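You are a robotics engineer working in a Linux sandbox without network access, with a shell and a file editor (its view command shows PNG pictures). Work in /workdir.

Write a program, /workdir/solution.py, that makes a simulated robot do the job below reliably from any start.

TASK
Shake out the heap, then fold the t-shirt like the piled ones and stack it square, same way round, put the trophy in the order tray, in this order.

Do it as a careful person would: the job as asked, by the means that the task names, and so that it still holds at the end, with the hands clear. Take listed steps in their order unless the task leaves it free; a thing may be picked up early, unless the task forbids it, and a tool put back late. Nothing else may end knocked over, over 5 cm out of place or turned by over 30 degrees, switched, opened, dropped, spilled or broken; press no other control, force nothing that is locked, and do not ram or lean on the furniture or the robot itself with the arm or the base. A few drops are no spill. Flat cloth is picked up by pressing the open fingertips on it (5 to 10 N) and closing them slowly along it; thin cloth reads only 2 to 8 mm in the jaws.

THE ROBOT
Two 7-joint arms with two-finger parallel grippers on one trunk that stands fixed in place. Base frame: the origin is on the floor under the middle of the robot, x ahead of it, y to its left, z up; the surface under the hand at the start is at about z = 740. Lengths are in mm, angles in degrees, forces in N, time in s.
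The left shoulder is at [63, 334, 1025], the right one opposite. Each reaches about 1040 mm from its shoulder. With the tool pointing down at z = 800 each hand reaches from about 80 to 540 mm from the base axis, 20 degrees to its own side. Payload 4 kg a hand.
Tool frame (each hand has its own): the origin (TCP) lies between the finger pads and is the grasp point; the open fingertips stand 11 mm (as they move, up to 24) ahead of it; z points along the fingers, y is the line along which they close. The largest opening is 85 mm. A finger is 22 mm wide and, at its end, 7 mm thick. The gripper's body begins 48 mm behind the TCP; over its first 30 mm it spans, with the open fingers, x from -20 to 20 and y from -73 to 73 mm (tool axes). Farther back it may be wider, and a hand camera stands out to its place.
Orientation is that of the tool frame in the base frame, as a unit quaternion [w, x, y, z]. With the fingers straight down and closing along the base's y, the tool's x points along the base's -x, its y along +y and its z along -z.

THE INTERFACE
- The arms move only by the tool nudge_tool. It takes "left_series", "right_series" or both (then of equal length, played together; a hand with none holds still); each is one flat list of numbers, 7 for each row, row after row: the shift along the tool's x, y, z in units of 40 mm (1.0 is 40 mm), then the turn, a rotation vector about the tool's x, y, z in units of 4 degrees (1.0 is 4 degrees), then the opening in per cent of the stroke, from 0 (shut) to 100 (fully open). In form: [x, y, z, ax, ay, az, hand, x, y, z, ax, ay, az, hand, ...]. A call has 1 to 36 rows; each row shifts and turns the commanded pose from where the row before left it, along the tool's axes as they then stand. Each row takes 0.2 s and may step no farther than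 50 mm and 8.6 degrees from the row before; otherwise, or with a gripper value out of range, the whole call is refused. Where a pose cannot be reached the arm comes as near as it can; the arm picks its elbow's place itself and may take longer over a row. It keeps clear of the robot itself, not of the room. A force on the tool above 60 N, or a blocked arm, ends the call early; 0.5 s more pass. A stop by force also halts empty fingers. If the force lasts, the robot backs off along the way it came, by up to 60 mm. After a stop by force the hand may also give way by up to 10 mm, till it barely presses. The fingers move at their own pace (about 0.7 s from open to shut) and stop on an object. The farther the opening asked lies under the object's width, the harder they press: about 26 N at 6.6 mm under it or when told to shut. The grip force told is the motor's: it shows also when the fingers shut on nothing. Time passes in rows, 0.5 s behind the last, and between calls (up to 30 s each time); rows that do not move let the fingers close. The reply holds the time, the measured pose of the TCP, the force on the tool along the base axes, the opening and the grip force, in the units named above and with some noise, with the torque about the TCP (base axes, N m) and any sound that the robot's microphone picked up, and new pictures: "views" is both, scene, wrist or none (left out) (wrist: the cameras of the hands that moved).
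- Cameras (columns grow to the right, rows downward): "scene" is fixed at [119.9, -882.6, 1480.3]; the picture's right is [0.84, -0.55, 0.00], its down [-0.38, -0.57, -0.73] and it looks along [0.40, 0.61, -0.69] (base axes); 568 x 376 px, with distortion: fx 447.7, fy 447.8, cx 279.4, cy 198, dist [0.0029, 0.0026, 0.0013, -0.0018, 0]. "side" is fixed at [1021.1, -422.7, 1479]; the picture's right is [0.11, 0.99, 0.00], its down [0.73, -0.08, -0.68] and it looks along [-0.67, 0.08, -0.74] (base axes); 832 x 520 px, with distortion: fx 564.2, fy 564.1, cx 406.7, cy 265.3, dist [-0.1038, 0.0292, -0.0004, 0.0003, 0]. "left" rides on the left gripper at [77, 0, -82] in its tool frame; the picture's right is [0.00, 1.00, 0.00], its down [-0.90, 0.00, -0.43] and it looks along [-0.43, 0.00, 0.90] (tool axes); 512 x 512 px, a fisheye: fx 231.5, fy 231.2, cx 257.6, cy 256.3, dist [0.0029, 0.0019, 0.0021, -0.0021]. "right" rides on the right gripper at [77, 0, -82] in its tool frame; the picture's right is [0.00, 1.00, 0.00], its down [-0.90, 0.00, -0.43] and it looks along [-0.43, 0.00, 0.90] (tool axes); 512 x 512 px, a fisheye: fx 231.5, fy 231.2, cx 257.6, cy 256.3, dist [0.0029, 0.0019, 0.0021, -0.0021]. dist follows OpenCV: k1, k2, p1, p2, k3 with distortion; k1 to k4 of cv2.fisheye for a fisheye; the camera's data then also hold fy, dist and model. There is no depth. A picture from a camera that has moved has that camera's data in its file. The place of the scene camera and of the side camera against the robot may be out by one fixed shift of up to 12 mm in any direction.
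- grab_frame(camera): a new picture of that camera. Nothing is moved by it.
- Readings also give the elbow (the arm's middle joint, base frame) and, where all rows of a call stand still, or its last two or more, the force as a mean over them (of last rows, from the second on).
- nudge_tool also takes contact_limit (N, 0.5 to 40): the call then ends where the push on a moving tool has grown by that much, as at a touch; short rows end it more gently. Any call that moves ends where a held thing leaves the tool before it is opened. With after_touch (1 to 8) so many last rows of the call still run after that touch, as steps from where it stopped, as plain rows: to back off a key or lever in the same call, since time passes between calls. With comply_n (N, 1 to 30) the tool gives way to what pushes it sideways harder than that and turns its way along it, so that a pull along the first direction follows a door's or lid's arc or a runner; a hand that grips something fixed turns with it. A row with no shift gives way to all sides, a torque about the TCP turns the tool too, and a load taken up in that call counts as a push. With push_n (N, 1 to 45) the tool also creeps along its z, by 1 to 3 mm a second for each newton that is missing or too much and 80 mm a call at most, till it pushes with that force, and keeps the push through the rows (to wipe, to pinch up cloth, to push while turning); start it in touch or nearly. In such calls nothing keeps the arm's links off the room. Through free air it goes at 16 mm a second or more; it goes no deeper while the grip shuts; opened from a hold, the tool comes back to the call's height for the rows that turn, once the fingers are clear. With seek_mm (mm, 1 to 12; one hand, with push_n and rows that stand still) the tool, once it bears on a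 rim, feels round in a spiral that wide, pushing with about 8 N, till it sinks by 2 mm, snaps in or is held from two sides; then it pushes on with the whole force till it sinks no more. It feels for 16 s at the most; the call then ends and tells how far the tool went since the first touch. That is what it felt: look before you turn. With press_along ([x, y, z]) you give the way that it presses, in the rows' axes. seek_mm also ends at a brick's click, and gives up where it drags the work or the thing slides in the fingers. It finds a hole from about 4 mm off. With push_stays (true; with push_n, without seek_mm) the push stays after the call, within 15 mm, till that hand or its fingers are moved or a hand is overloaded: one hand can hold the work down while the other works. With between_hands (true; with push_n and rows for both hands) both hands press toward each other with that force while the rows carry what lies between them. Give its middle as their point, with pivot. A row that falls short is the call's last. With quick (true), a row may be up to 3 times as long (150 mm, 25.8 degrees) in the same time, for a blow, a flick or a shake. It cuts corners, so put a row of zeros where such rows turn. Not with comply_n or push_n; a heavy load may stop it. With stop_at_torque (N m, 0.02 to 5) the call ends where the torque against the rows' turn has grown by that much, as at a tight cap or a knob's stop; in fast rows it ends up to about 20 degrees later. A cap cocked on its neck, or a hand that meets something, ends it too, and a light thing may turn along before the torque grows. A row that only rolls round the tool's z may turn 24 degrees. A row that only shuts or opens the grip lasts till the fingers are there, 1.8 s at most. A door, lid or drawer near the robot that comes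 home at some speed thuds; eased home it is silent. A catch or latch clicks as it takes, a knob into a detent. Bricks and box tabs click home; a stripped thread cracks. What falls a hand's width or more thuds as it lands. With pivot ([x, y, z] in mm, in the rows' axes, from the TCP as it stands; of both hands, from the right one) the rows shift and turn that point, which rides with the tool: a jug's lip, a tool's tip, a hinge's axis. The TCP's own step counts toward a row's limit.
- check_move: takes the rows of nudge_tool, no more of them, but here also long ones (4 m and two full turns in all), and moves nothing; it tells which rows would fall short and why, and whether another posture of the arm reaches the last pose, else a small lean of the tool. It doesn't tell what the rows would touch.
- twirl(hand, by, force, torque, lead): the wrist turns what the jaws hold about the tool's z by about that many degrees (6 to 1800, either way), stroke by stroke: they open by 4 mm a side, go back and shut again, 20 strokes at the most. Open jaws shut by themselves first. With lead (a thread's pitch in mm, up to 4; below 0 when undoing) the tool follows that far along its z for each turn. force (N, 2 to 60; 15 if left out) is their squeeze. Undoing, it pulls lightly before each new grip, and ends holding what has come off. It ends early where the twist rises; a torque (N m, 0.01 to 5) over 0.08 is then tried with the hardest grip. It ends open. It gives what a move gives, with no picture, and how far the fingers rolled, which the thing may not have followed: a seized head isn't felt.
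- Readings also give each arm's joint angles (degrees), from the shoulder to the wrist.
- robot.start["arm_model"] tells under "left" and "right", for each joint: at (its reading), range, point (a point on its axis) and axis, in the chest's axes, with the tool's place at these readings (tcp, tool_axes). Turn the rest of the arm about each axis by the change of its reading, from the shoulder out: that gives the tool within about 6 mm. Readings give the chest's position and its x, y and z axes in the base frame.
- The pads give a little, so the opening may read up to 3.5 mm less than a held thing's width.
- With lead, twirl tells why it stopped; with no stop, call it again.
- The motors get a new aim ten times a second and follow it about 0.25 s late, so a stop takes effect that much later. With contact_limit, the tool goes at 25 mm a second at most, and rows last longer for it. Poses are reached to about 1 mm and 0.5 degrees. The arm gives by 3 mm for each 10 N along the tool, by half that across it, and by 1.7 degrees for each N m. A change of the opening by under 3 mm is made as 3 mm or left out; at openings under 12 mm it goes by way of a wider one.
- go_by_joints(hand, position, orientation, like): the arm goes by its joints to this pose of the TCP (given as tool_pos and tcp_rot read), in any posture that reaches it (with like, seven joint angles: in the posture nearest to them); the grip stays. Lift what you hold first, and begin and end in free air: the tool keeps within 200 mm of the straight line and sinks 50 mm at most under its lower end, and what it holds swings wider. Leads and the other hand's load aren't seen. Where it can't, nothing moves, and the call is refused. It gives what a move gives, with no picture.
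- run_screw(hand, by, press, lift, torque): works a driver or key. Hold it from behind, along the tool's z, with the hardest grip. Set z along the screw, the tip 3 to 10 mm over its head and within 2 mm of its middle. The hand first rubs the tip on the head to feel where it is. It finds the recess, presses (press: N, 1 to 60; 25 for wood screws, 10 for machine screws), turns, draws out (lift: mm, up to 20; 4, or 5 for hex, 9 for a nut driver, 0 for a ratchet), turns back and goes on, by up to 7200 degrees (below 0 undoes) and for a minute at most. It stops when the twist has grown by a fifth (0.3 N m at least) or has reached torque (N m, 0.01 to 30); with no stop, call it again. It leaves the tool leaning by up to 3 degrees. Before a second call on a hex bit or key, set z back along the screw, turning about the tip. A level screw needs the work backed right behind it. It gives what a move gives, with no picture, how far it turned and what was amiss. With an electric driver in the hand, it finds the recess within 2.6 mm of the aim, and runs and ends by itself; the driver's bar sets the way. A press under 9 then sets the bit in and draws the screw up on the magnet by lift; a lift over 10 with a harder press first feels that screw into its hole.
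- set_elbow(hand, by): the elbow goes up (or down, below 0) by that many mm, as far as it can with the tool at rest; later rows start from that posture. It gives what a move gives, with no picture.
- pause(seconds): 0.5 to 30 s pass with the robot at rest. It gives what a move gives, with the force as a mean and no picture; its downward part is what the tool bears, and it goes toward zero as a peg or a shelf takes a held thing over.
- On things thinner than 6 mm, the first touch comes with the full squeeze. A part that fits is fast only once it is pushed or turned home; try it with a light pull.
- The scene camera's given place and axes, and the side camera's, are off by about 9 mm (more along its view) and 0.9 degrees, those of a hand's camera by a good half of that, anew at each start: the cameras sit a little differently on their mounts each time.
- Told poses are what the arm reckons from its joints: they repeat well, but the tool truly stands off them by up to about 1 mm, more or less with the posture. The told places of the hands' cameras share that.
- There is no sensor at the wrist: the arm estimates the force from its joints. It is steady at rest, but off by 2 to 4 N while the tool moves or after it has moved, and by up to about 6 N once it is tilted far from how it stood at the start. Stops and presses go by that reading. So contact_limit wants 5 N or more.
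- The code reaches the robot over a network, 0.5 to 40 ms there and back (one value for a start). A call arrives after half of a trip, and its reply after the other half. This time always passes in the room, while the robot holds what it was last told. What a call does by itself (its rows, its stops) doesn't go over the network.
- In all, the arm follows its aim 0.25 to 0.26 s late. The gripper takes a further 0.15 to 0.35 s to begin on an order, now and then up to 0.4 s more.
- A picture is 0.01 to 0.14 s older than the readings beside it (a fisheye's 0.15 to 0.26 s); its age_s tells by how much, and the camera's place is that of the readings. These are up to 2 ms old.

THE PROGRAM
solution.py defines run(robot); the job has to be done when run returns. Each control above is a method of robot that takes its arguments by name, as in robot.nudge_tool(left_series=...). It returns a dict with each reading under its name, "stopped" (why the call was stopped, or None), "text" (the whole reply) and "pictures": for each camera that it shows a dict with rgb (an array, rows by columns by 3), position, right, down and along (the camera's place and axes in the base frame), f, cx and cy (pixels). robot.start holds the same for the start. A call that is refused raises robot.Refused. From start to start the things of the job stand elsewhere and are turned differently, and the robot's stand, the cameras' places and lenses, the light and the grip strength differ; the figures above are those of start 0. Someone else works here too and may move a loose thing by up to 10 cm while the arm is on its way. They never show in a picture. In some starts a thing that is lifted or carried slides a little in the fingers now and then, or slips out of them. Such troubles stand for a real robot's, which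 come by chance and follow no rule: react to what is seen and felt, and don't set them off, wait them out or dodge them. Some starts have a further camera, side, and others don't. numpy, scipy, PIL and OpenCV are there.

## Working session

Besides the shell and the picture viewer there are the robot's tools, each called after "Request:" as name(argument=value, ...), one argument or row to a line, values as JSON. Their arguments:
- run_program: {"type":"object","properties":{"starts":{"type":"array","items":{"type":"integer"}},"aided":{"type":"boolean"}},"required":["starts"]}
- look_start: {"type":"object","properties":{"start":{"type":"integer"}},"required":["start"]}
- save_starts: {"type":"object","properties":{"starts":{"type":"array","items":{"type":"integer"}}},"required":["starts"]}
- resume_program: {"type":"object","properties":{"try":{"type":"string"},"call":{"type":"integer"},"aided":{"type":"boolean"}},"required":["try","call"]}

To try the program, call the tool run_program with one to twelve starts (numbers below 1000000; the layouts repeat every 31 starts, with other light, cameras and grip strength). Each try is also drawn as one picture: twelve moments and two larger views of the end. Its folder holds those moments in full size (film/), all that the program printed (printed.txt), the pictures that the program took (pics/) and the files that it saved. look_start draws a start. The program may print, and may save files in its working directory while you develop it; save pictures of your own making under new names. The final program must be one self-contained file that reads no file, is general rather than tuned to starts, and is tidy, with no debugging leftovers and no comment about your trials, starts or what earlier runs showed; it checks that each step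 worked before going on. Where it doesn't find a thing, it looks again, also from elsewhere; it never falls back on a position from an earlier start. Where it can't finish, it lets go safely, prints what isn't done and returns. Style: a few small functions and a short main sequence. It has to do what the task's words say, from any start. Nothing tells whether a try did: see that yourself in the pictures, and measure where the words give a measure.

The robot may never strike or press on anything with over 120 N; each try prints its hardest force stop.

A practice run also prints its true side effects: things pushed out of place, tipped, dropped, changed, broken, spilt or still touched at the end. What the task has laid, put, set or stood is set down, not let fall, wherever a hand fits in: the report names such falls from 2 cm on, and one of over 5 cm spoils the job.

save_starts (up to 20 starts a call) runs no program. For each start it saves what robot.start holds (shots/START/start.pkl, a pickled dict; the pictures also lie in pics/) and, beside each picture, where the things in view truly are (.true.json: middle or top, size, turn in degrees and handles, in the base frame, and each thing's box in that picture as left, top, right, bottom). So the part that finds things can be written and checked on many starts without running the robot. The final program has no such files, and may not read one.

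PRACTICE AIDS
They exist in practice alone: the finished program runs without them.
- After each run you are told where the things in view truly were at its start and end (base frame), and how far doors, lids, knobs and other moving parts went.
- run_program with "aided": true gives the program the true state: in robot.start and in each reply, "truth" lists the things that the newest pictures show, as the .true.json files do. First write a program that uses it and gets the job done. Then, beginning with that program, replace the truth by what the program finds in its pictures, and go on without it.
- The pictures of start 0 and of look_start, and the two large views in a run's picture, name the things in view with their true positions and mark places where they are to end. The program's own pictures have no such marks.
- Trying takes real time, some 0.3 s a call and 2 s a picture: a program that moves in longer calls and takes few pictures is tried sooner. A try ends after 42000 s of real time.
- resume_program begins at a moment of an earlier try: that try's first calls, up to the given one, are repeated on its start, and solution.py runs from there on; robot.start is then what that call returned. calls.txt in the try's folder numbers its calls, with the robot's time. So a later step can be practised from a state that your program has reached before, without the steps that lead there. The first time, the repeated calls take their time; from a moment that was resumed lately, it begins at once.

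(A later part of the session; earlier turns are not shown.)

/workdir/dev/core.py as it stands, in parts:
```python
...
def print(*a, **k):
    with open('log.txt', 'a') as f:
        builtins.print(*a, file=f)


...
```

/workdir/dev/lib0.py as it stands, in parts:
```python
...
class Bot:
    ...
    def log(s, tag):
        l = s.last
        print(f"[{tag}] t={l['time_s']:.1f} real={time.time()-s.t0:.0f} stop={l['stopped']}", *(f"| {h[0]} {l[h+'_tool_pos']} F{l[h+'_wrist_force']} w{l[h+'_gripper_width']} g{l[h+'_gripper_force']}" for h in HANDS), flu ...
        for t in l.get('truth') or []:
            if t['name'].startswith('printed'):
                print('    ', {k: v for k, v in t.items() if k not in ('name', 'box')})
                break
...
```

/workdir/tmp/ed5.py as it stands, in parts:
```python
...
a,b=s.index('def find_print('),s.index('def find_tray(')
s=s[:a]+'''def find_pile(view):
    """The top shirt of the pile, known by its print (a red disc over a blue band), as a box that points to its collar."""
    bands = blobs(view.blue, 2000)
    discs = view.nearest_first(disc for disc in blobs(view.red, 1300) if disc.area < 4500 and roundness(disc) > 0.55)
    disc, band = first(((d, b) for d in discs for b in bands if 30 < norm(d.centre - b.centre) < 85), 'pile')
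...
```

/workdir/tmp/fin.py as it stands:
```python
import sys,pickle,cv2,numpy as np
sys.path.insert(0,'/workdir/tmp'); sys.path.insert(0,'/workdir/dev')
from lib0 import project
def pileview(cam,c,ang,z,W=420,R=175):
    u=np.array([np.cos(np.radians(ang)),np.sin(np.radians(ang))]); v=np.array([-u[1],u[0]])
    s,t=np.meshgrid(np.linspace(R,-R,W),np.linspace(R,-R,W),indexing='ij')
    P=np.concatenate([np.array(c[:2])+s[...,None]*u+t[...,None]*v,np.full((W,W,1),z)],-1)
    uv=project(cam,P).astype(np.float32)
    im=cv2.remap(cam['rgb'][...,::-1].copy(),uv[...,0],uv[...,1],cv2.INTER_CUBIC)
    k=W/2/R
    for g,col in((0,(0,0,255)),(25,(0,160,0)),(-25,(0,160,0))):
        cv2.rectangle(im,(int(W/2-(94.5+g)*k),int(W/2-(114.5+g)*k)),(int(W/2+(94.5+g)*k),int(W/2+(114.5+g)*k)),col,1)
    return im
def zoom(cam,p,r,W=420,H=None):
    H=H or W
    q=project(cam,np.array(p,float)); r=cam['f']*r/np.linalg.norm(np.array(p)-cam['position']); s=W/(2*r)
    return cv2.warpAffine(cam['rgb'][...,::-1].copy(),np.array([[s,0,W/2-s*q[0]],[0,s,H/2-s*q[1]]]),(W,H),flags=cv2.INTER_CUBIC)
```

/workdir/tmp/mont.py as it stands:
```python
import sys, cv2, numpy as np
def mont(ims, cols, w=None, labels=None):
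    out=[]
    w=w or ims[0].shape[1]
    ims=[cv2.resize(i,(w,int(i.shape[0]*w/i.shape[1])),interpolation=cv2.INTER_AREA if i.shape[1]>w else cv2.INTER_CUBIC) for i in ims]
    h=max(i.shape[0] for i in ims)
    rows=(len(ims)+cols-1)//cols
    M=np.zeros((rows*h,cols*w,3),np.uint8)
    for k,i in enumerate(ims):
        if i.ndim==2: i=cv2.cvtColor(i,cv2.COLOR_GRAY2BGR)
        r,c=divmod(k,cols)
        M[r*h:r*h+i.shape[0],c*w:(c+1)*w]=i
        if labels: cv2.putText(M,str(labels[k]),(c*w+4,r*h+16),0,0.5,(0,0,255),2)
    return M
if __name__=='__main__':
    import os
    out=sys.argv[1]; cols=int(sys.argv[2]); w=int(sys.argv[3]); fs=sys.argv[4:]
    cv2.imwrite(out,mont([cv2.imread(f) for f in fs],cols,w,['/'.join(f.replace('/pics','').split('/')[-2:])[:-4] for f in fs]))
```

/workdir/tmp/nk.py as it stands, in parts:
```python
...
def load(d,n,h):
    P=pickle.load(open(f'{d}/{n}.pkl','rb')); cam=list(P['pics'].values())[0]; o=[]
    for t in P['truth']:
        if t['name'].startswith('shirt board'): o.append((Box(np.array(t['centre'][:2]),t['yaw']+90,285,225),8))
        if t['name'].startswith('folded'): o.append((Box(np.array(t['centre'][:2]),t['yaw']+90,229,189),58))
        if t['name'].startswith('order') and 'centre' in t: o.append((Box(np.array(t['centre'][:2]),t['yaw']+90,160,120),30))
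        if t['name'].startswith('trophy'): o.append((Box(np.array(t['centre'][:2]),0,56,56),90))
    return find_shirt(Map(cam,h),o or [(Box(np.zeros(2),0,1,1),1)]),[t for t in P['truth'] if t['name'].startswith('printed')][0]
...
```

```bash
cd /workdir; cat > tmp/w.py <<'E'
import sys,re,glob
for d in sorted(glob.glob(f'/workdir/runs/{sys.argv[1]}_start*')):
    out=d.split('start')[1].rjust(5); st=None
    for l in open(d+'/log.txt'):
        if l.startswith('VARIANT') and 'V' not in out: out+=' V'+l[8:].strip()
        if l.startswith('== ') and 'PRINT' not in l and 'put_down' not in l: st=l.split()[1]
        if l.startswith('[pinch') and ' w' in l and st in('fold_across','stack'):
            m=re.findall(r'[lr] \[(-?\d+),(-?\d+),(-?\d+)\] F\[.*?,(-?\d+)\] w([\d.]+)',l)
            if float(m[0][4])<15: out+=f' | {st[:2]} '+' '.join(f'z{a[2]} F{a[3]} w{a[4]}' for a in m)
        if l.startswith('!!') and 'Missed' not in l: out+=' !!'+l.split()[1]
    print(out)
E
python3 tmp/w.py 033; python3 tmp/cs.py 033 | sed 's/\.\([] ]\)/\1/g'; cat > tmp/z2.py <<'E'
# z2.py RUN W: top and scene views of the final piles
import sys,pickle,glob,cv2,numpy as np
sys.path.insert(0,'/workdir/tmp'); sys.path.insert(0,'/workdir/dev')
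from fin import pileview, zoom
from mont import mont
ims=[];lab=[];W=int(sys.argv[2])
for d in sorted(glob.glob(f'/workdir/runs/{sys.argv[1]}_start*')):
    if not glob.glob(d+'/q*.pkl') or len(sys.argv)>3 and d.split('start')[1] not in sys.argv[3:]: continue
    P=pickle.load(open(sorted(glob.glob(d+'/p*.pkl'))[-1],'rb')); Q=pickle.load(open(sorted(glob.glob(d+'/q*.pkl'))[-1],'rb'))
    t=max((t for t in P['truth'] if t['name'].startswith('folded')),key=lambda t:t['centre'][2]); c=t['centre']
    ims+=[pileview(P['pics']['left'],c[:2],t['yaw']+90,798,W,150),zoom(Q['pics']['right'],[c[0],c[1],790],160,W)]; lab+=[d.split('start')[1],'']
cv2.imwrite('/workdir/tmp/a.jpg',mont(ims,6 if W<300 else 4,W,lab))
E
python3 tmp/z2.py 033 260
```

```text
   44 | fo z9 F8 w2.3 z6 F7 w3.5 V-10 65 6 | st z10 F8 w0.0 z14 F10 w4.7 | st z10 F9 w0.0 z13 F8 w2.7 | st z10 F9 w0.0 z14 F7 w3.1
   45 | fo z8 F7 w3.7 z6 F8 w2.8 V-14 50 3 | st z12 F10 w4.3 z13 F8 w8.1
   48 | fo z8 F8 w4.0 z7 F8 w5.6 V-10 65 6 | st z13 F10 w3.6 z10 F10 w5.2 !!check_stack
   49 | fo z8 F7 w2.0 z4 F8 w4.4 V-10 65 6 | st z11 F10 w5.6 z12 F9 w4.4
   57 | fo z8 F7 w5.9 z7 F8 w4.5 V-14 50 3 | st z8 F10 w2.0 z9 F10 w4.5 | st z9 F10 w2.0 z9 F9 w3.6 | st z12 F9 w3.1 z10 F10 w3.1 !!check_stack
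   59 | fo z8 F7 w1.5 z7 F8 w1.5 V-10 65 6 | st z13 F9 w3.5 z12 F9 w5.5
   60 | fo z8 F8 w3.6 z6 F8 w3.6 V-14 50 3 | st z16 F9 w3.1 z14 F8 w3.1
   78 | fo z8 F8 w2.7 z5 F8 w6.2 V-10 65 6 | st z9 F11 w5.9 z10 F10 w5.9
   79 | fo z8 F6 w2.5 z6 F8 w2.5 V-14 50 3 | st z9 F10 w2.0 z10 F10 w0.0 | st z11 F9 w3.6 z9 F10 w0.0 | st z9 F10 w3.9 z9 F9 w0.0
   80 | fo z8 F8 w2.1 z6 F8 w3.6 V-10 65 6 | st z14 F10 w6.1 z9 F10 w2.9 !!check_stack
   81 | fo z9 F7 w3.1 z6 F8 w3.5 V-10 65 6 | st z10 F9 w0.0 z13 F10 w3.5 | st z10 F10 w0.0 z11 F9 w4.7 | st z11 F10 w0.0 z11 F9 w4.3
   82 | fo z6 F7 w2.0 z6 F8 w3.2 V-10 65 6 | st z10 F9 w4.8 z8 F9 w6.5
/033_start45 [17 -8]  -3.7 sil [-121 -109] [135 117] neck [109 -22] 1 own [87 56] [ 87 -27] [  4 -71] [38 59] top 39 0.3
/033_start48 [18 -6]  -3.9 sil [-122 -109] [135 129] neck [111 -10] 1 own [97 94] [ 76 -18] [ 18 -58] [51 21] top 36 0.3
/033_start49 [13  3]   1.2 sil [-124 -105] [135 116] neck [105   3] 1 own [74 34] [ 73 -20] [ 26 -62] [35 59] top 43 0.28
/033_start57 [ 8 -6]   1.0 sil [-123 -121] [136 117] neck [108 -14] 2 own [104  79] [ 98 -71] [ 11 -90] [35 64] top 38 0.3
/033_start59 [17 -7]  -3.6 sil [-122 -106] [136 114] neck [112 -11] 1 own [66 59] [ 44 -27] [ 26 -81] [47 54] top 43 0.29
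/033_start60 [27 12]   6.3 sil [-121 -103] [134 116] neck [119  16] -6 own [82 75] [73  9] [ 44 -41] [32 52] top 42 0.26
/033_start78 [15  3]  -2.1 sil [-123 -105] [135 104] neck [103  -1] 1 own [81 53] [ 79 -29] [ -2 -31] [ 9 42] top 39 0.27
/033_start80 [12 13]   4.7 sil [-124 -120] [136 106] neck [118   8] 2 own [70 19] [ 96 -79] [ 27 -94] [28 54] top 44 0.3
/033_start82 [3 7]   2.4 sil [-128 -106] [135 116] neck [99  6] 1 own [75 30] [ 47 -37] [  7 -75] [18 74] top 45 0.29
```

View /workdir/tmp/a.jpg

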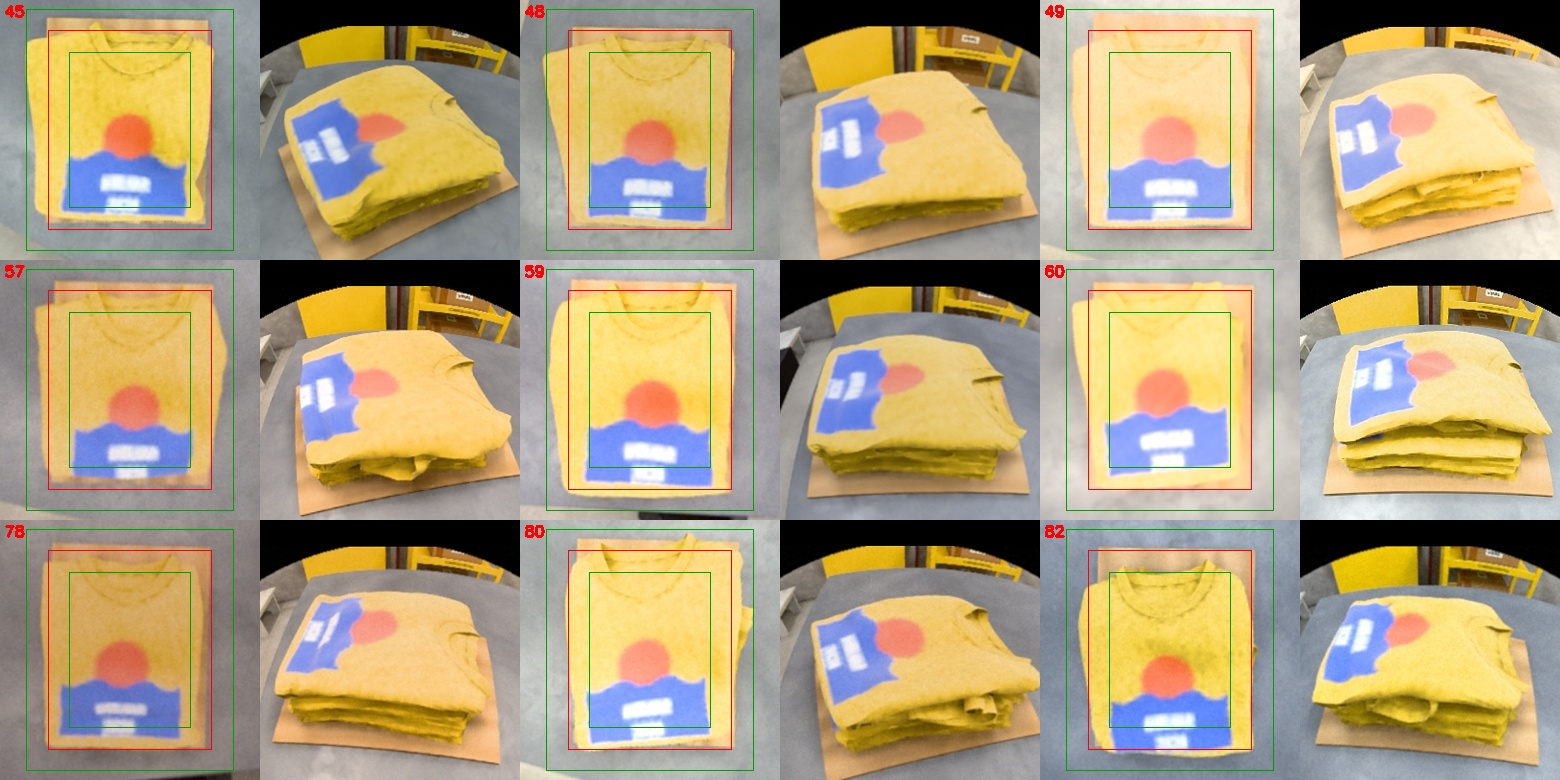

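```bash
cd /workdir; ls; wc -l src/*; cat src/a_head.py src/b_arms.py
```

```text
__pycache__
dev
dev.sh
mk.sh
pics
runs
shots
solution.py
src
src_018
src_024
src_028
start0
tmp
   75 src/a_head.py
  201 src/b_arms.py
  117 src/c_see.py
  101 src/d_shirt.py
  357 src/e_steps.py
  851 total
"""Shake out the t-shirt, fold it, stack it on the pile, then put the trophy in the order tray.

Lengths are in mm and angles in degrees, in the base frame; heights count from the table.
"""
from collections import namedtuple

import cv2
import numpy as np
from scipy.spatial.transform import Rotation

TABLE = 740.0
PILE_HEIGHT, TROPHY_HEIGHT, TRAY_HEIGHT = 48.0, 90.0, 30.0
FOLDED_LENGTH, FOLDED_WIDTH, DISC_TO_MIDDLE = 229.0, 189.0, 30.0
TAPER = 2.5
TILT, OPEN, DEPTH = -10, 65, 6
SHAKES, ROUNDS = 12, 4

HANDS = ('left', 'right')
SIDE = {'left': 1.0, 'right': -1.0}
SHOULDER = {hand: np.array([60.0, 333.0 * SIDE[hand], 1025.0]) for hand in HANDS}
UPPER_ARM, FOREARM, WRIST_TO_TIP, TCP_TO_TIP, CAMERA_OUT = 421.0, 314.0, 333.0, 23.0, 77.0

PARK = {hand: np.array([400.0, 470.0 * SIDE[hand], TABLE + 330, 180.0, 0.0, 0.0, 100.0]) for hand in HANDS}
CAMERAS_OUT = {'left': 270.0, 'right': 90.0}
RIGHT_VIEWS = [(520, -470), (600, -620), (560, -280)]
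LEFT_VIEWS = [(450, 230), (560, 60), (560, 400)]

MAP_FROM, MAP_TO, CELL = np.array([180.0, -780.0]), np.array([1000.0, 760.0]), 2.0


class Trouble(Exception):
    """A step did not work."""


class Missed(Trouble):
    """A grasp came up empty before anything was moved."""


# ---------------------------------------------------------------- plane geometry

def unit(angle):
    return np.array([np.cos(np.radians(angle)), np.sin(np.radians(angle))])


def bearing(vector):
    return np.degrees(np.arctan2(vector[1], vector[0]))


def wrap(angle, period=360.0):
    return (angle + period / 2) % period - period / 2


def norm(vectors):
    return np.linalg.norm(vectors, axis=-1)


class Box(namedtuple('Box', 'centre angle length width')):
    """A rectangle on the table; its length runs along the bearing 'angle'."""

    @classmethod
    def around(cls, points, angle):
        axes = np.array([unit(angle), unit(angle + 90)])
        low, high = (points @ axes.T).min(0), (points @ axes.T).max(0)
        return cls((low + high) / 2 @ axes, angle, *(high - low))

    def at(self, along, across=0.0):
        return self.centre + along * unit(self.angle) + across * unit(self.angle + 90)

    def local(self, points):
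        return (points - self.centre) @ np.array([unit(self.angle), unit(self.angle + 90)]).T

    def corners(self, margin=0.0):
        return np.array([self.at(i * (self.length / 2 + margin), j * (self.width / 2 + margin))
                         for i, j in ((1, 1), (1, -1), (-1, -1), (-1, 1))])


# ---------------------------------------------------------------- moving

def aim(xy=None, z=None, yaw=None, lean=None, grip=None):
    """A goal for a hand's fingertips: [x, y, z, yaw, lean x, lean y, opening]; what is left out stays."""
    keep = np.nan
    return np.array([*((keep, keep) if xy is None else xy), keep if z is None else TABLE + z,
                     keep if yaw is None else yaw, *((keep, keep) if lean is None else lean),
                     keep if grip is None else grip], float)


def abreast(centre, z, span, angle, turns=None, vee=0.0, tilt=0.0, grip=None):
    """Goals for both hands, side by side as seen along the bearing 'angle', the wrists leant apart by 'vee'."""
    return {hand: aim(centre + SIDE[hand] * unit(angle + 90) * span / 2, z, turns and angle + turns[hand],
                      (tilt, -SIDE[hand] * vee), grip) for hand in HANDS}


def frame(yaw, lean):
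    """Tool axes: turned by yaw about the vertical, then with the fingertips leant along 'lean'."""
    tilt = Rotation.from_rotvec([lean[1], -lean[0], 0.0], degrees=True)
    return (tilt * Rotation.from_euler('z', yaw, degrees=True)).as_matrix() @ np.diag([-1.0, 1.0, -1.0])


def outward(hand, place):
    return bearing(place[:2] - SHOULDER[hand][:2])


def reach_lean(hand, tip, lean):
    """The lean nearest to the wanted one with which the arm is neither overstretched nor cramped."""
    for _ in range(90):
        along = frame(0.0, lean)[:, 2]
        arm = tip - WRIST_TO_TIP * along - SHOULDER[hand]
        far = norm(arm)
        up = np.array([0.0, 0.0, 1.0]) - arm * arm[2] / far ** 2
        bend = np.arccos(np.clip((FOREARM ** 2 + far ** 2 - UPPER_ARM ** 2) / (2 * FOREARM * far), -1, 1))
        forearm = np.cos(bend) * arm / far - np.sin(bend) * up / norm(up)
        if 285 < far < 712 and forearm @ along > np.cos(np.radians(108)):
            break
        lean = lean + unit(outward(hand, tip)) * (1 if far > 285 else -1)
    return lean


def tool_pose(hand, goal):
    yaw = np.clip(goal[3], outward(hand, goal) + 15, outward(hand, goal) + 340)
    axes = frame(yaw, reach_lean(hand, goal[:3], goal[4:6]))
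    return goal[:3] - TCP_TO_TIP * axes[:, 2], axes


def easier_yaw(hand, spot, yaw, turn=0.0):
    """Of the two yaws that close the fingers along one line, the one that leaves the wrist room to turn."""
    middle = outward(hand, spot) + 178
    return middle + wrap(yaw - middle + np.clip(turn / 2, -65, 65), 180.0) - np.clip(turn / 2, -65, 65)


def level_yaw(hand, spot, yaw):
    """That yaw, unless the hand has to lean to reach the spot: then one with which both fingertips touch together."""
    return outward(hand, spot) if norm(reach_lean(hand, np.append(spot, TABLE), np.zeros(2))) > 8 else yaw


class Arms:
    """Moves the fingertips of both hands through goals and takes pictures with the hands' cameras."""

    def __init__(self, robot):
        self.robot, self.reply, self.misses = robot, robot.start, 0
        self.goal = {hand: self.measured(hand, 100.0) for hand in HANDS}
        self.camera_shift = {hand: np.zeros(3) for hand in HANDS}

    def pose(self, hand):
        return (np.array(self.reply[hand + '_tool_pos'], float),
                Rotation.from_quat(np.roll(self.reply[hand + '_tcp_rot'], -1)).as_matrix())

    def measured(self, hand, grip):
        tcp, axes = self.pose(hand)
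        lean = np.degrees(np.arccos(np.clip(-axes[2, 2], -1, 1))) * unit(bearing(axes[:, 2]))
        yaw = -bearing((frame(0.0, lean).T @ axes)[:, 0])
        tip = tcp + TCP_TO_TIP * axes[:, 2]
        return np.array([*tip, outward(hand, tip) + (yaw - outward(hand, tip)) % 360, *lean, grip])

    def width(self, hand):
        return self.reply[hand + '_gripper_width']

    def holding(self):
        return [hand for hand in HANDS if self.goal[hand][6] < 45 and self.width(hand) > 0.85 * self.goal[hand][6] + 0.6]

    @staticmethod
    def leg(hand, pose, start, end, count):
        """Rows along a straight line of goals, and the pose that they end in."""
        rows, (tcp, axes), (meant_tcp, meant_axes) = [], pose, tool_pose(hand, start)
        slip, twist = tcp - meant_tcp, Rotation.from_matrix(meant_axes.T @ axes).as_rotvec()
        for rest in np.linspace(1, 0, count + 1)[1:]:
            goal = end + rest * (start - end)
            next_tcp, next_axes = tool_pose(hand, goal)
            next_tcp, next_axes = next_tcp + rest * slip, next_axes @ Rotation.from_rotvec(rest * twist).as_matrix()
            turn = Rotation.from_matrix(axes.T @ next_axes).as_rotvec(degrees=True)
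            rows.append([*(axes.T @ (next_tcp - tcp) / 40), *(turn / 4), np.clip(goal[6], 0, 100)])
            tcp, axes = next_tcp, next_axes
        return rows, (tcp, axes)

    def order(self, control, **arguments):
        try:
            self.reply = control(**arguments)
        except self.robot.Refused as refusal:
            raise Trouble(f'a move was refused: {refusal}') from refusal

    def play(self, rows, **options):
        for start in range(0, len(next(iter(rows.values()))), 36):
            series = {hand + '_series': np.ravel(rows[hand][start:start + 36]).tolist() for hand in rows}
            self.order(self.robot.nudge_tool, **series, **options)
            if self.reply['stopped']:
                break

    def move(self, *ways, pace=45.0, slack=14.0, **options):
        """Go through the ways (each gives goals by hand) at 'pace' mm a row; a touch may end the move."""
        hands = [hand for hand in HANDS if any(hand in way for way in ways)]
        poses, rows, scale = {h: self.pose(h) for h in hands}, {h: [] for h in hands}, 3.0 if pace > 50 else 1.0
        for way in ways:
            ends = {h: np.where(np.isnan(way.get(h, aim())), self.goal[h], way.get(h, aim())) for h in hands}
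            least = max(1, *(int(np.ceil(norm((ends[h] - self.goal[h])[:3]) / pace - 1e-6)) for h in hands))
            for count in range(least, least + 60):
                legs = {h: self.leg(h, poses[h], self.goal[h], ends[h], count) for h in hands}
                steps = np.vstack([legs[h][0] for h in hands])
                if norm(steps[:, :3]).max() < 1.24 * scale and norm(steps[:, 3:6]).max() < 2.1 * scale:
                    break
            for hand in hands:
                rows[hand] += legs[hand][0]
                poses[hand], self.goal[hand] = legs[hand][1], ends[hand]
        self.play(rows, quick=pace > 50, **options)
        short = np.inf if self.reply['stopped'] else max(norm(self.pose(h)[0] - poses[h][0]) for h in hands)
        if short > 14:
            self.goal.update({h: self.measured(h, self.goal[h][6]) for h in hands})
            if short > slack and 'contact_limit' not in options:
                raise Trouble(self.reply['stopped'] or 'an arm fell short')

    def grip(self, hands, opening):
        self.play({hand: [[0.0] * 6 + [opening]] for hand in hands})
        for hand in hands:
            self.goal[hand][6] = opening

    def jump(self, hand, goal):
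        """Go by the joints to a goal in free air, into a posture with the elbow up and a little out."""
        goal = np.append(goal[:6], self.goal[hand][6])
        if np.allclose(goal, self.goal[hand]):
            return
        tcp, axes = tool_pose(hand, goal)
        away, side = outward(hand, goal), SIDE[hand]
        self.order(self.robot.go_by_joints, hand=hand, position=tcp.tolist(),
                   orientation=np.roll(Rotation.from_matrix(axes).as_quat(), 1).tolist(),
                   like=[-side * away - 12, 50.0, -25.0, 70.0, 25.0, 70.0, -side * wrap(goal[3] - away - 180)])
        self.goal[hand] = goal

    def park(self):
        for hand in sorted(HANDS, key=lambda hand: -SIDE[hand] * self.goal[hand][1]):
            self.jump(hand, PARK[hand])

    def picture(self, hand):
        self.reply = self.robot.pause(seconds=0.5)
        camera = dict(self.robot.grab_frame(camera=hand)['pictures'][hand])
        camera['position'] = camera['position'] + self.pose(hand)[1] @ self.camera_shift[hand]
        return camera

    def look(self, hand, place, z=330.0, yaw=180.0):
        """A picture from straight above a place."""
        self.jump(hand, aim(place + CAMERA_OUT * unit(yaw), z, yaw, (0, 0)))
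        return self.picture(hand)

    def pinch(self, spots, opening, hover=35.0, push=7.0, least=0.6):
        """Come in from each hand's own side, press the open tips on the cloth and shut them."""
        self.park()
        for hand, spot in spots.items():
            self.jump(hand, np.array([spot[0], spot[1] + 100 * SIDE[hand], TABLE + 180, *spot[3:]]))
        self.move(*({hand: np.array([*spot[:2], spot[2] + rise + 11 * np.sin(np.radians(norm(spot[4:6]))), *spot[3:6],
                                     opening]) for hand, spot in spots.items()} for rise in (hover, 20, 10, 0)))
        self.play({hand: [[0.0] * 6 + [grip] for grip in (opening, opening, opening, 0.0, 0.0)] for hand in spots},
                  push_n=push)
        for hand in spots:
            self.goal[hand][2], self.goal[hand][6] = self.measured(hand, 0.0)[2], 0.0
        self.misses = self.misses + 1 if min(map(self.width, spots)) <= least else 0
        if self.misses:
            raise Missed('a pinch caught too little cloth')

    def deeper(self, step):
        """How much farther into the cloth to pinch after the misses so far."""
        return step * (self.misses % 3)

    def carry(self, *ways, **options):
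        """Move with something in each of the hands named, and make sure that it is still there."""
        if set(ways[0]) <= set(self.holding()):
            self.move(*ways, **options)
        if not set(ways[0]) <= set(self.holding()):
            raise Trouble('a hand was empty')

    def withdraw(self, opening=40.0):
        """Open the hands that are down at the work, lift them off and take both to their own sides."""
        hands = [hand for hand in HANDS if self.goal[hand][2] < TABLE + 170 or self.goal[hand][6] == 0]
        if hands:
            at = {hand: self.goal[hand][:3] - [0, 0, TABLE] for hand in hands}
            apart = {h: 35 * (len(hands) - 1) * unit(bearing(2 * at[h] - sum(at.values()))) for h in hands}
            self.grip(hands, opening)
            self.move({h: aim(z=at[h][2] + 12) for h in hands}, {h: aim(z=at[h][2] + 75) for h in hands},
                      {h: aim(at[h][:2] + apart[h] + [0, 75 * SIDE[h]], max(180, at[h][2] + 75), grip=100) for h in hands},
                      slack=80.0)
```

```bash
cd /workdir; cat src/c_see.py
```

```text
# ---------------------------------------------------------------- seeing

def project(camera, points):
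    """Pixels of a fisheye camera for points in space (far outside the picture where it sees none)."""
    x, y, z = ((points - camera['position']) @ camera[axis] for axis in ('right', 'down', 'along'))
    off_axis = np.hypot(x, y) + 1e-9
    angle = np.arctan2(off_axis, z)
    bent = angle * np.polyval([*camera['dist'][3::-1], 1.0], angle ** 2)
    scale = np.where(angle < 1.08, bent, 9.0) / off_axis
    return camera['cx'] + camera['f'] * x * scale, camera['cy'] + camera['fy'] * y * scale


Blob = namedtuple('Blob', 'mask outline centre area')


def blobs(mask, least):
    """The patches of a map that cover at least that area, holes filled, the largest first."""
    mask = cv2.morphologyEx(mask.astype(np.uint8), cv2.MORPH_OPEN, np.ones((3, 3), np.uint8))
    found = []
    for contour in cv2.findContours(mask, cv2.RETR_EXTERNAL, cv2.CHAIN_APPROX_NONE)[0]:
        if cv2.contourArea(contour) * CELL ** 2 >= least:
            filled = cv2.drawContours(np.zeros_like(mask), [contour], -1, 1, -1) > 0
            found.append(Blob(filled, MAP_FROM + CELL * contour[:, 0, ::-1],
                              MAP_FROM + CELL * np.argwhere(filled).mean(0), filled.sum() * CELL ** 2))
    return sorted(found, key=lambda blob: -blob.area)


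def cells(blob):
    return MAP_FROM + CELL * np.argwhere(blob.mask)


def closed(mask):
    return cv2.morphologyEx(mask.astype(np.uint8), cv2.MORPH_CLOSE, np.ones((5, 5), np.uint8)) > 0


def first(candidates, name):
    for candidate in candidates:
        return candidate
    raise Trouble(f'the {name} was not found')


class Map:
    """A picture laid flat on a level plane and sorted by colour, with the table's grey as white."""

    def __init__(self, camera, height):
        self.camera, self.height = camera, height
        self.xy = np.stack(np.meshgrid(*(np.arange(a, b, CELL) for a, b in zip(MAP_FROM, MAP_TO)), indexing='ij'), -1)
        columns, rows = project(camera, np.dstack([self.xy, np.full(self.xy.shape[:2], TABLE + height)]))
        rgb = cv2.remap(cv2.GaussianBlur(camera['rgb'].astype(np.float32), (0, 0), 0.8),
                        columns.astype(np.float32), rows.astype(np.float32), cv2.INTER_LINEAR) + 1.0
        self.grey = rgb.mean(-1)
        self.rim = cv2.dilate(np.pad(self.grey[1:-1, 1:-1] <= 1.0, 1, constant_values=True).astype(np.uint8),
                              np.ones((7, 7), np.uint8)) > 0
        near = norm(self.xy - camera['position'][:2]) < 350
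        rgb /= np.median(rgb[near & (rgb.min(-1) > np.maximum(50, 0.75 * rgb.max(-1)))], axis=0)
        red, yellow = np.moveaxis(-np.diff(rgb) / rgb.max(-1, keepdims=True), -1, 0) * (rgb.max(-1) > 0.33)
        warmth = red + yellow
        hue = red / np.maximum(warmth, 0.05)
        self.warm = warmth > 0.55 * np.median(np.append(warmth[near & (warmth > 0.22)], 0.4)).clip(0.25, 0.55)
        self.red = self.warm & (hue > 0.62)
        self.gold = (warmth > 0.6) & (hue > 0.25)
        self.blue = warmth < -0.2
        self.coloured = closed(self.warm | self.blue)

    def nearest_first(self, patches):
        return sorted(patches, key=lambda patch: norm(patch.centre - self.camera['position'][:2]))

    def hidden_by(self, box, height, margin):
        """The cells that a box of that height covers in this picture."""
        eye, corners = self.camera['position'], box.corners(margin)
        stretch = (eye[2] - TABLE - self.height) / (eye[2] - TABLE - height)
        cells = (np.vstack([corners, eye[:2] + (corners - eye[:2]) * stretch]) - MAP_FROM) / CELL
        hull = cv2.convexHull(cells[:, ::-1].round().astype(np.int32))
        return cv2.fillConvexPoly(np.zeros(self.grey.shape, np.uint8), hull, 1) > 0


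def roundness(blob):
    return blob.area / (np.pi * norm(blob.outline - blob.centre).max() ** 2)


def square_up(outline, angle):
    """The box round an outline, turned from the rough angle to follow its straight edges."""
    step = np.roll(outline, -15, 0) - np.roll(outline, 15, 0)
    for spread in (20.0, 8.0, 5.0):
        off = wrap(bearing(step.T) - angle, 90.0)
        angle += off[np.abs(off) < spread].mean() if (np.abs(off) < spread).any() else 0.0
    return Box.around(outline, angle)


def find_edge(view):
    """The x of the table's near edge: the last step in brightness that runs right across the picture."""
    strip = np.log(view.grey[:, np.abs(view.xy[0, :, 1] - view.camera['position'][1]) < 300])
    steps, x = np.abs(np.median(strip[8:] - strip[:-8], axis=1)), view.xy[4:-4, 0, 0]
    return x[(steps > 0.055) & (x < 420)].max(initial=MAP_FROM[0]) - 4 * CELL


def find_pile(view):
    """The top shirt of the pile, known by its print (a red disc over a blue band), as a box that points to its collar."""
    bands = blobs(view.blue, 2000)
    discs = view.nearest_first(disc for disc in blobs(view.red, 1300) if disc.area < 4500 and roundness(disc) > 0.55)
    disc, band = first(((d, b) for d in discs for b in bands if 30 < norm(d.centre - b.centre) < 85), 'pile')
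    angle = bearing(disc.centre - band.centre)
    angle += wrap(bearing(np.linalg.eigh(np.cov(cells(band).T))[1][:, 0]) - angle, 180.0)
    return Box(disc.centre + DISC_TO_MIDDLE * unit(angle), angle, FOLDED_LENGTH, FOLDED_WIDTH)


def find_tray(view):
    tray = first((b for b in blobs(view.blue, 12000) if b.area < 35000), 'tray')
    return Box.around(tray.outline, cv2.minAreaRect(tray.outline.astype(np.float32))[2])


def find_trophy(view):
    """The gold cup: a small patch of its own."""
    patches = [patch for patch in blobs(closed(view.warm), 500) if patch.area < 6000 and not view.rim[patch.mask].any()]
    cups = [cup for cup in blobs(view.gold, 500) if any(patch.mask[cup.mask].any() for patch in patches)]
    return first(view.nearest_first(cups), 'trophy')
```

```bash
cd /workdir; cat src/d_shirt.py
```

```text
Shirt = namedtuple('Shirt', Blob._fields + ('printed',))


def find_shirt(view, others):
    """The loose shirt: the nearest patch of its colour, wholly in view, that no other thing (box, height) covers."""
    cloth = view.coloured & ~np.any([view.hidden_by(box, height, 5) for box, height in others], 0)
    patches = [b for b in blobs(cloth, 16000)
               if b.area < 175000 and view.warm[b.mask].mean() > 0.6 and not view.rim[b.mask].any()]
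    shirt = first(view.nearest_first(patches), 'shirt')
    return Shirt(*shirt, view.blue[shirt.mask].sum() * CELL ** 2)


def corner(outline, angle):
    return outline[np.argmax(outline @ unit(angle))]


def find_hem(shirt):
    """A straight end with two square corners, as a box without length that points outward; or None."""
    points, best = cells(shirt), (0.88, None)
    for angle in range(-180, 180, 2):
        depth = points @ unit(angle)
        band = points[depth > depth.max() - 70]
        width = np.ptp(band @ unit(angle + 90))
        filled = len(band) * CELL ** 2 / (70 * width)
        if 300 < width < 360 and filled > best[0]:
            best = filled, angle
    if best[1] is None:
        return None
    points = points[points @ unit(best[1]) > (points @ unit(best[1])).max() - 70]
    left, right = corner(points, best[1] + 45), corner(points, best[1] - 45)
    return Box((left + right) / 2, bearing(left - right) - 90, 0.0, norm(left - right))


def shows_collar(shirt, hem):
    """Is the shirt at its full length, or nearly so and with the narrow neck at its far end?"""
    along, across = hem.local(cells(shirt)).T
    return along.min() < -415 or along.min() < -402 and np.ptp(across[along < along.min() + 14]) < 170


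def body_width(shirt, hem):
    along = hem.local(cells(shirt))[:, 0]
    return ((along > -220) & (along < -40)).sum() * CELL ** 2 / 180


def lies_flat(shirt, hem, lane):
    """Is the shirt spread out in the lane at its full length, face down and with both sleeves out?"""
    along, across = hem.local(cells(shirt)).T
    body = (along > -370) & (np.abs(across) < hem.width / 2 - 10)
    return (abs(hem.angle) < 10 and norm(hem.at(-220) - lane) < 60 and shirt.printed < 500 and shows_collar(shirt, hem)
            and body.sum() * CELL ** 2 > 0.97 * 370 * (hem.width - 20) and body_width(shirt, hem) > 308
            and min(across.max(), -across.min()) > hem.width / 2 + 15)


def next_tips(shirt, laid):
    """The two corners farthest apart; if the shirt was just laid down by these, a third one and one of them."""
    hull = cv2.convexHull(shirt.outline.astype(np.float32))[:, 0].astype(float)
    apart = norm(hull[:, None] - hull)
    tips = hull[list(np.unravel_index(apart.argmax(), apart.shape))]
    if laid is None or norm(tips[:, None] - laid).min(1).max() > 65:
        return tips
    third = hull[np.abs((hull - tips[0]) @ unit(bearing(tips[1] - tips[0]) + 90)).argmax()]
    nearer, farther = tips[norm(tips - third).argsort()]
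    return [third, nearer if norm(nearer - third) > 260 else farther]


def inside(shirt, tip, depth):
    """A spot that far into the cloth from a corner of it."""
    points = cells(shirt)
    return tip + depth * unit(bearing(points[norm(points - tip) < 45].mean(0) - tip))


def find_crease(shirt, side, width):
    """The line, from the collar's end on, along which a side folds in; it nears the middle toward the hem."""
    unfolded = shirt.outline[side * (shirt.outline[:, 1] - shirt.centre[1]) > 0]
    body = Box.around(shirt.outline, square_up(unfolded, 0.0).angle)
    along, out = body.local(cells(shirt)).T * [[1], [side]]
    middle = side * (np.percentile(out[along > body.length / 2 - 220], 99) + 2 - width / 2)
    tips = body.local(np.array([corner(shirt.outline, body.angle + way) for way in (168, 192)]))[:, 1]
    shear = np.clip(tips.mean() - middle, -22, 22) if 85 < np.ptp(tips) < 125 else 0.0
    return Box(body.at(-body.length / 2, middle + shear + side * (FOLDED_WIDTH / 2 + 1)),
               body.angle - np.degrees(shear / body.length) - side * TAPER, body.length, 0.0)


def along_middle(shirt):
    """The box round a folded shirt, turned to follow the line midway between its sides."""
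    points = cells(shirt)
    box = Box.around(points, 0.0)
    for _ in range(2):
        trunk = box.local(points)[np.abs(box.local(points)[:, 0]) < box.length / 2 - 35]
        box = Box.around(points, box.angle + np.degrees(np.polyfit(*trunk.T, 1)[0]))
    return box


def far_end(shirt, box):
    """The far edge of a folded shirt, as far out as both its corners reach, as a box without length."""
    along, across = box.local(cells(shirt)).T
    low, high = np.percentile(across[along > box.length / 2 - 40], (0, 100))
    reach = min(along[np.abs(across - place) < 9].max() for place in (low + 21, high - 21))
    return Box(box.at(reach, (low + high) / 2), box.angle, 0.0, high - low)
```

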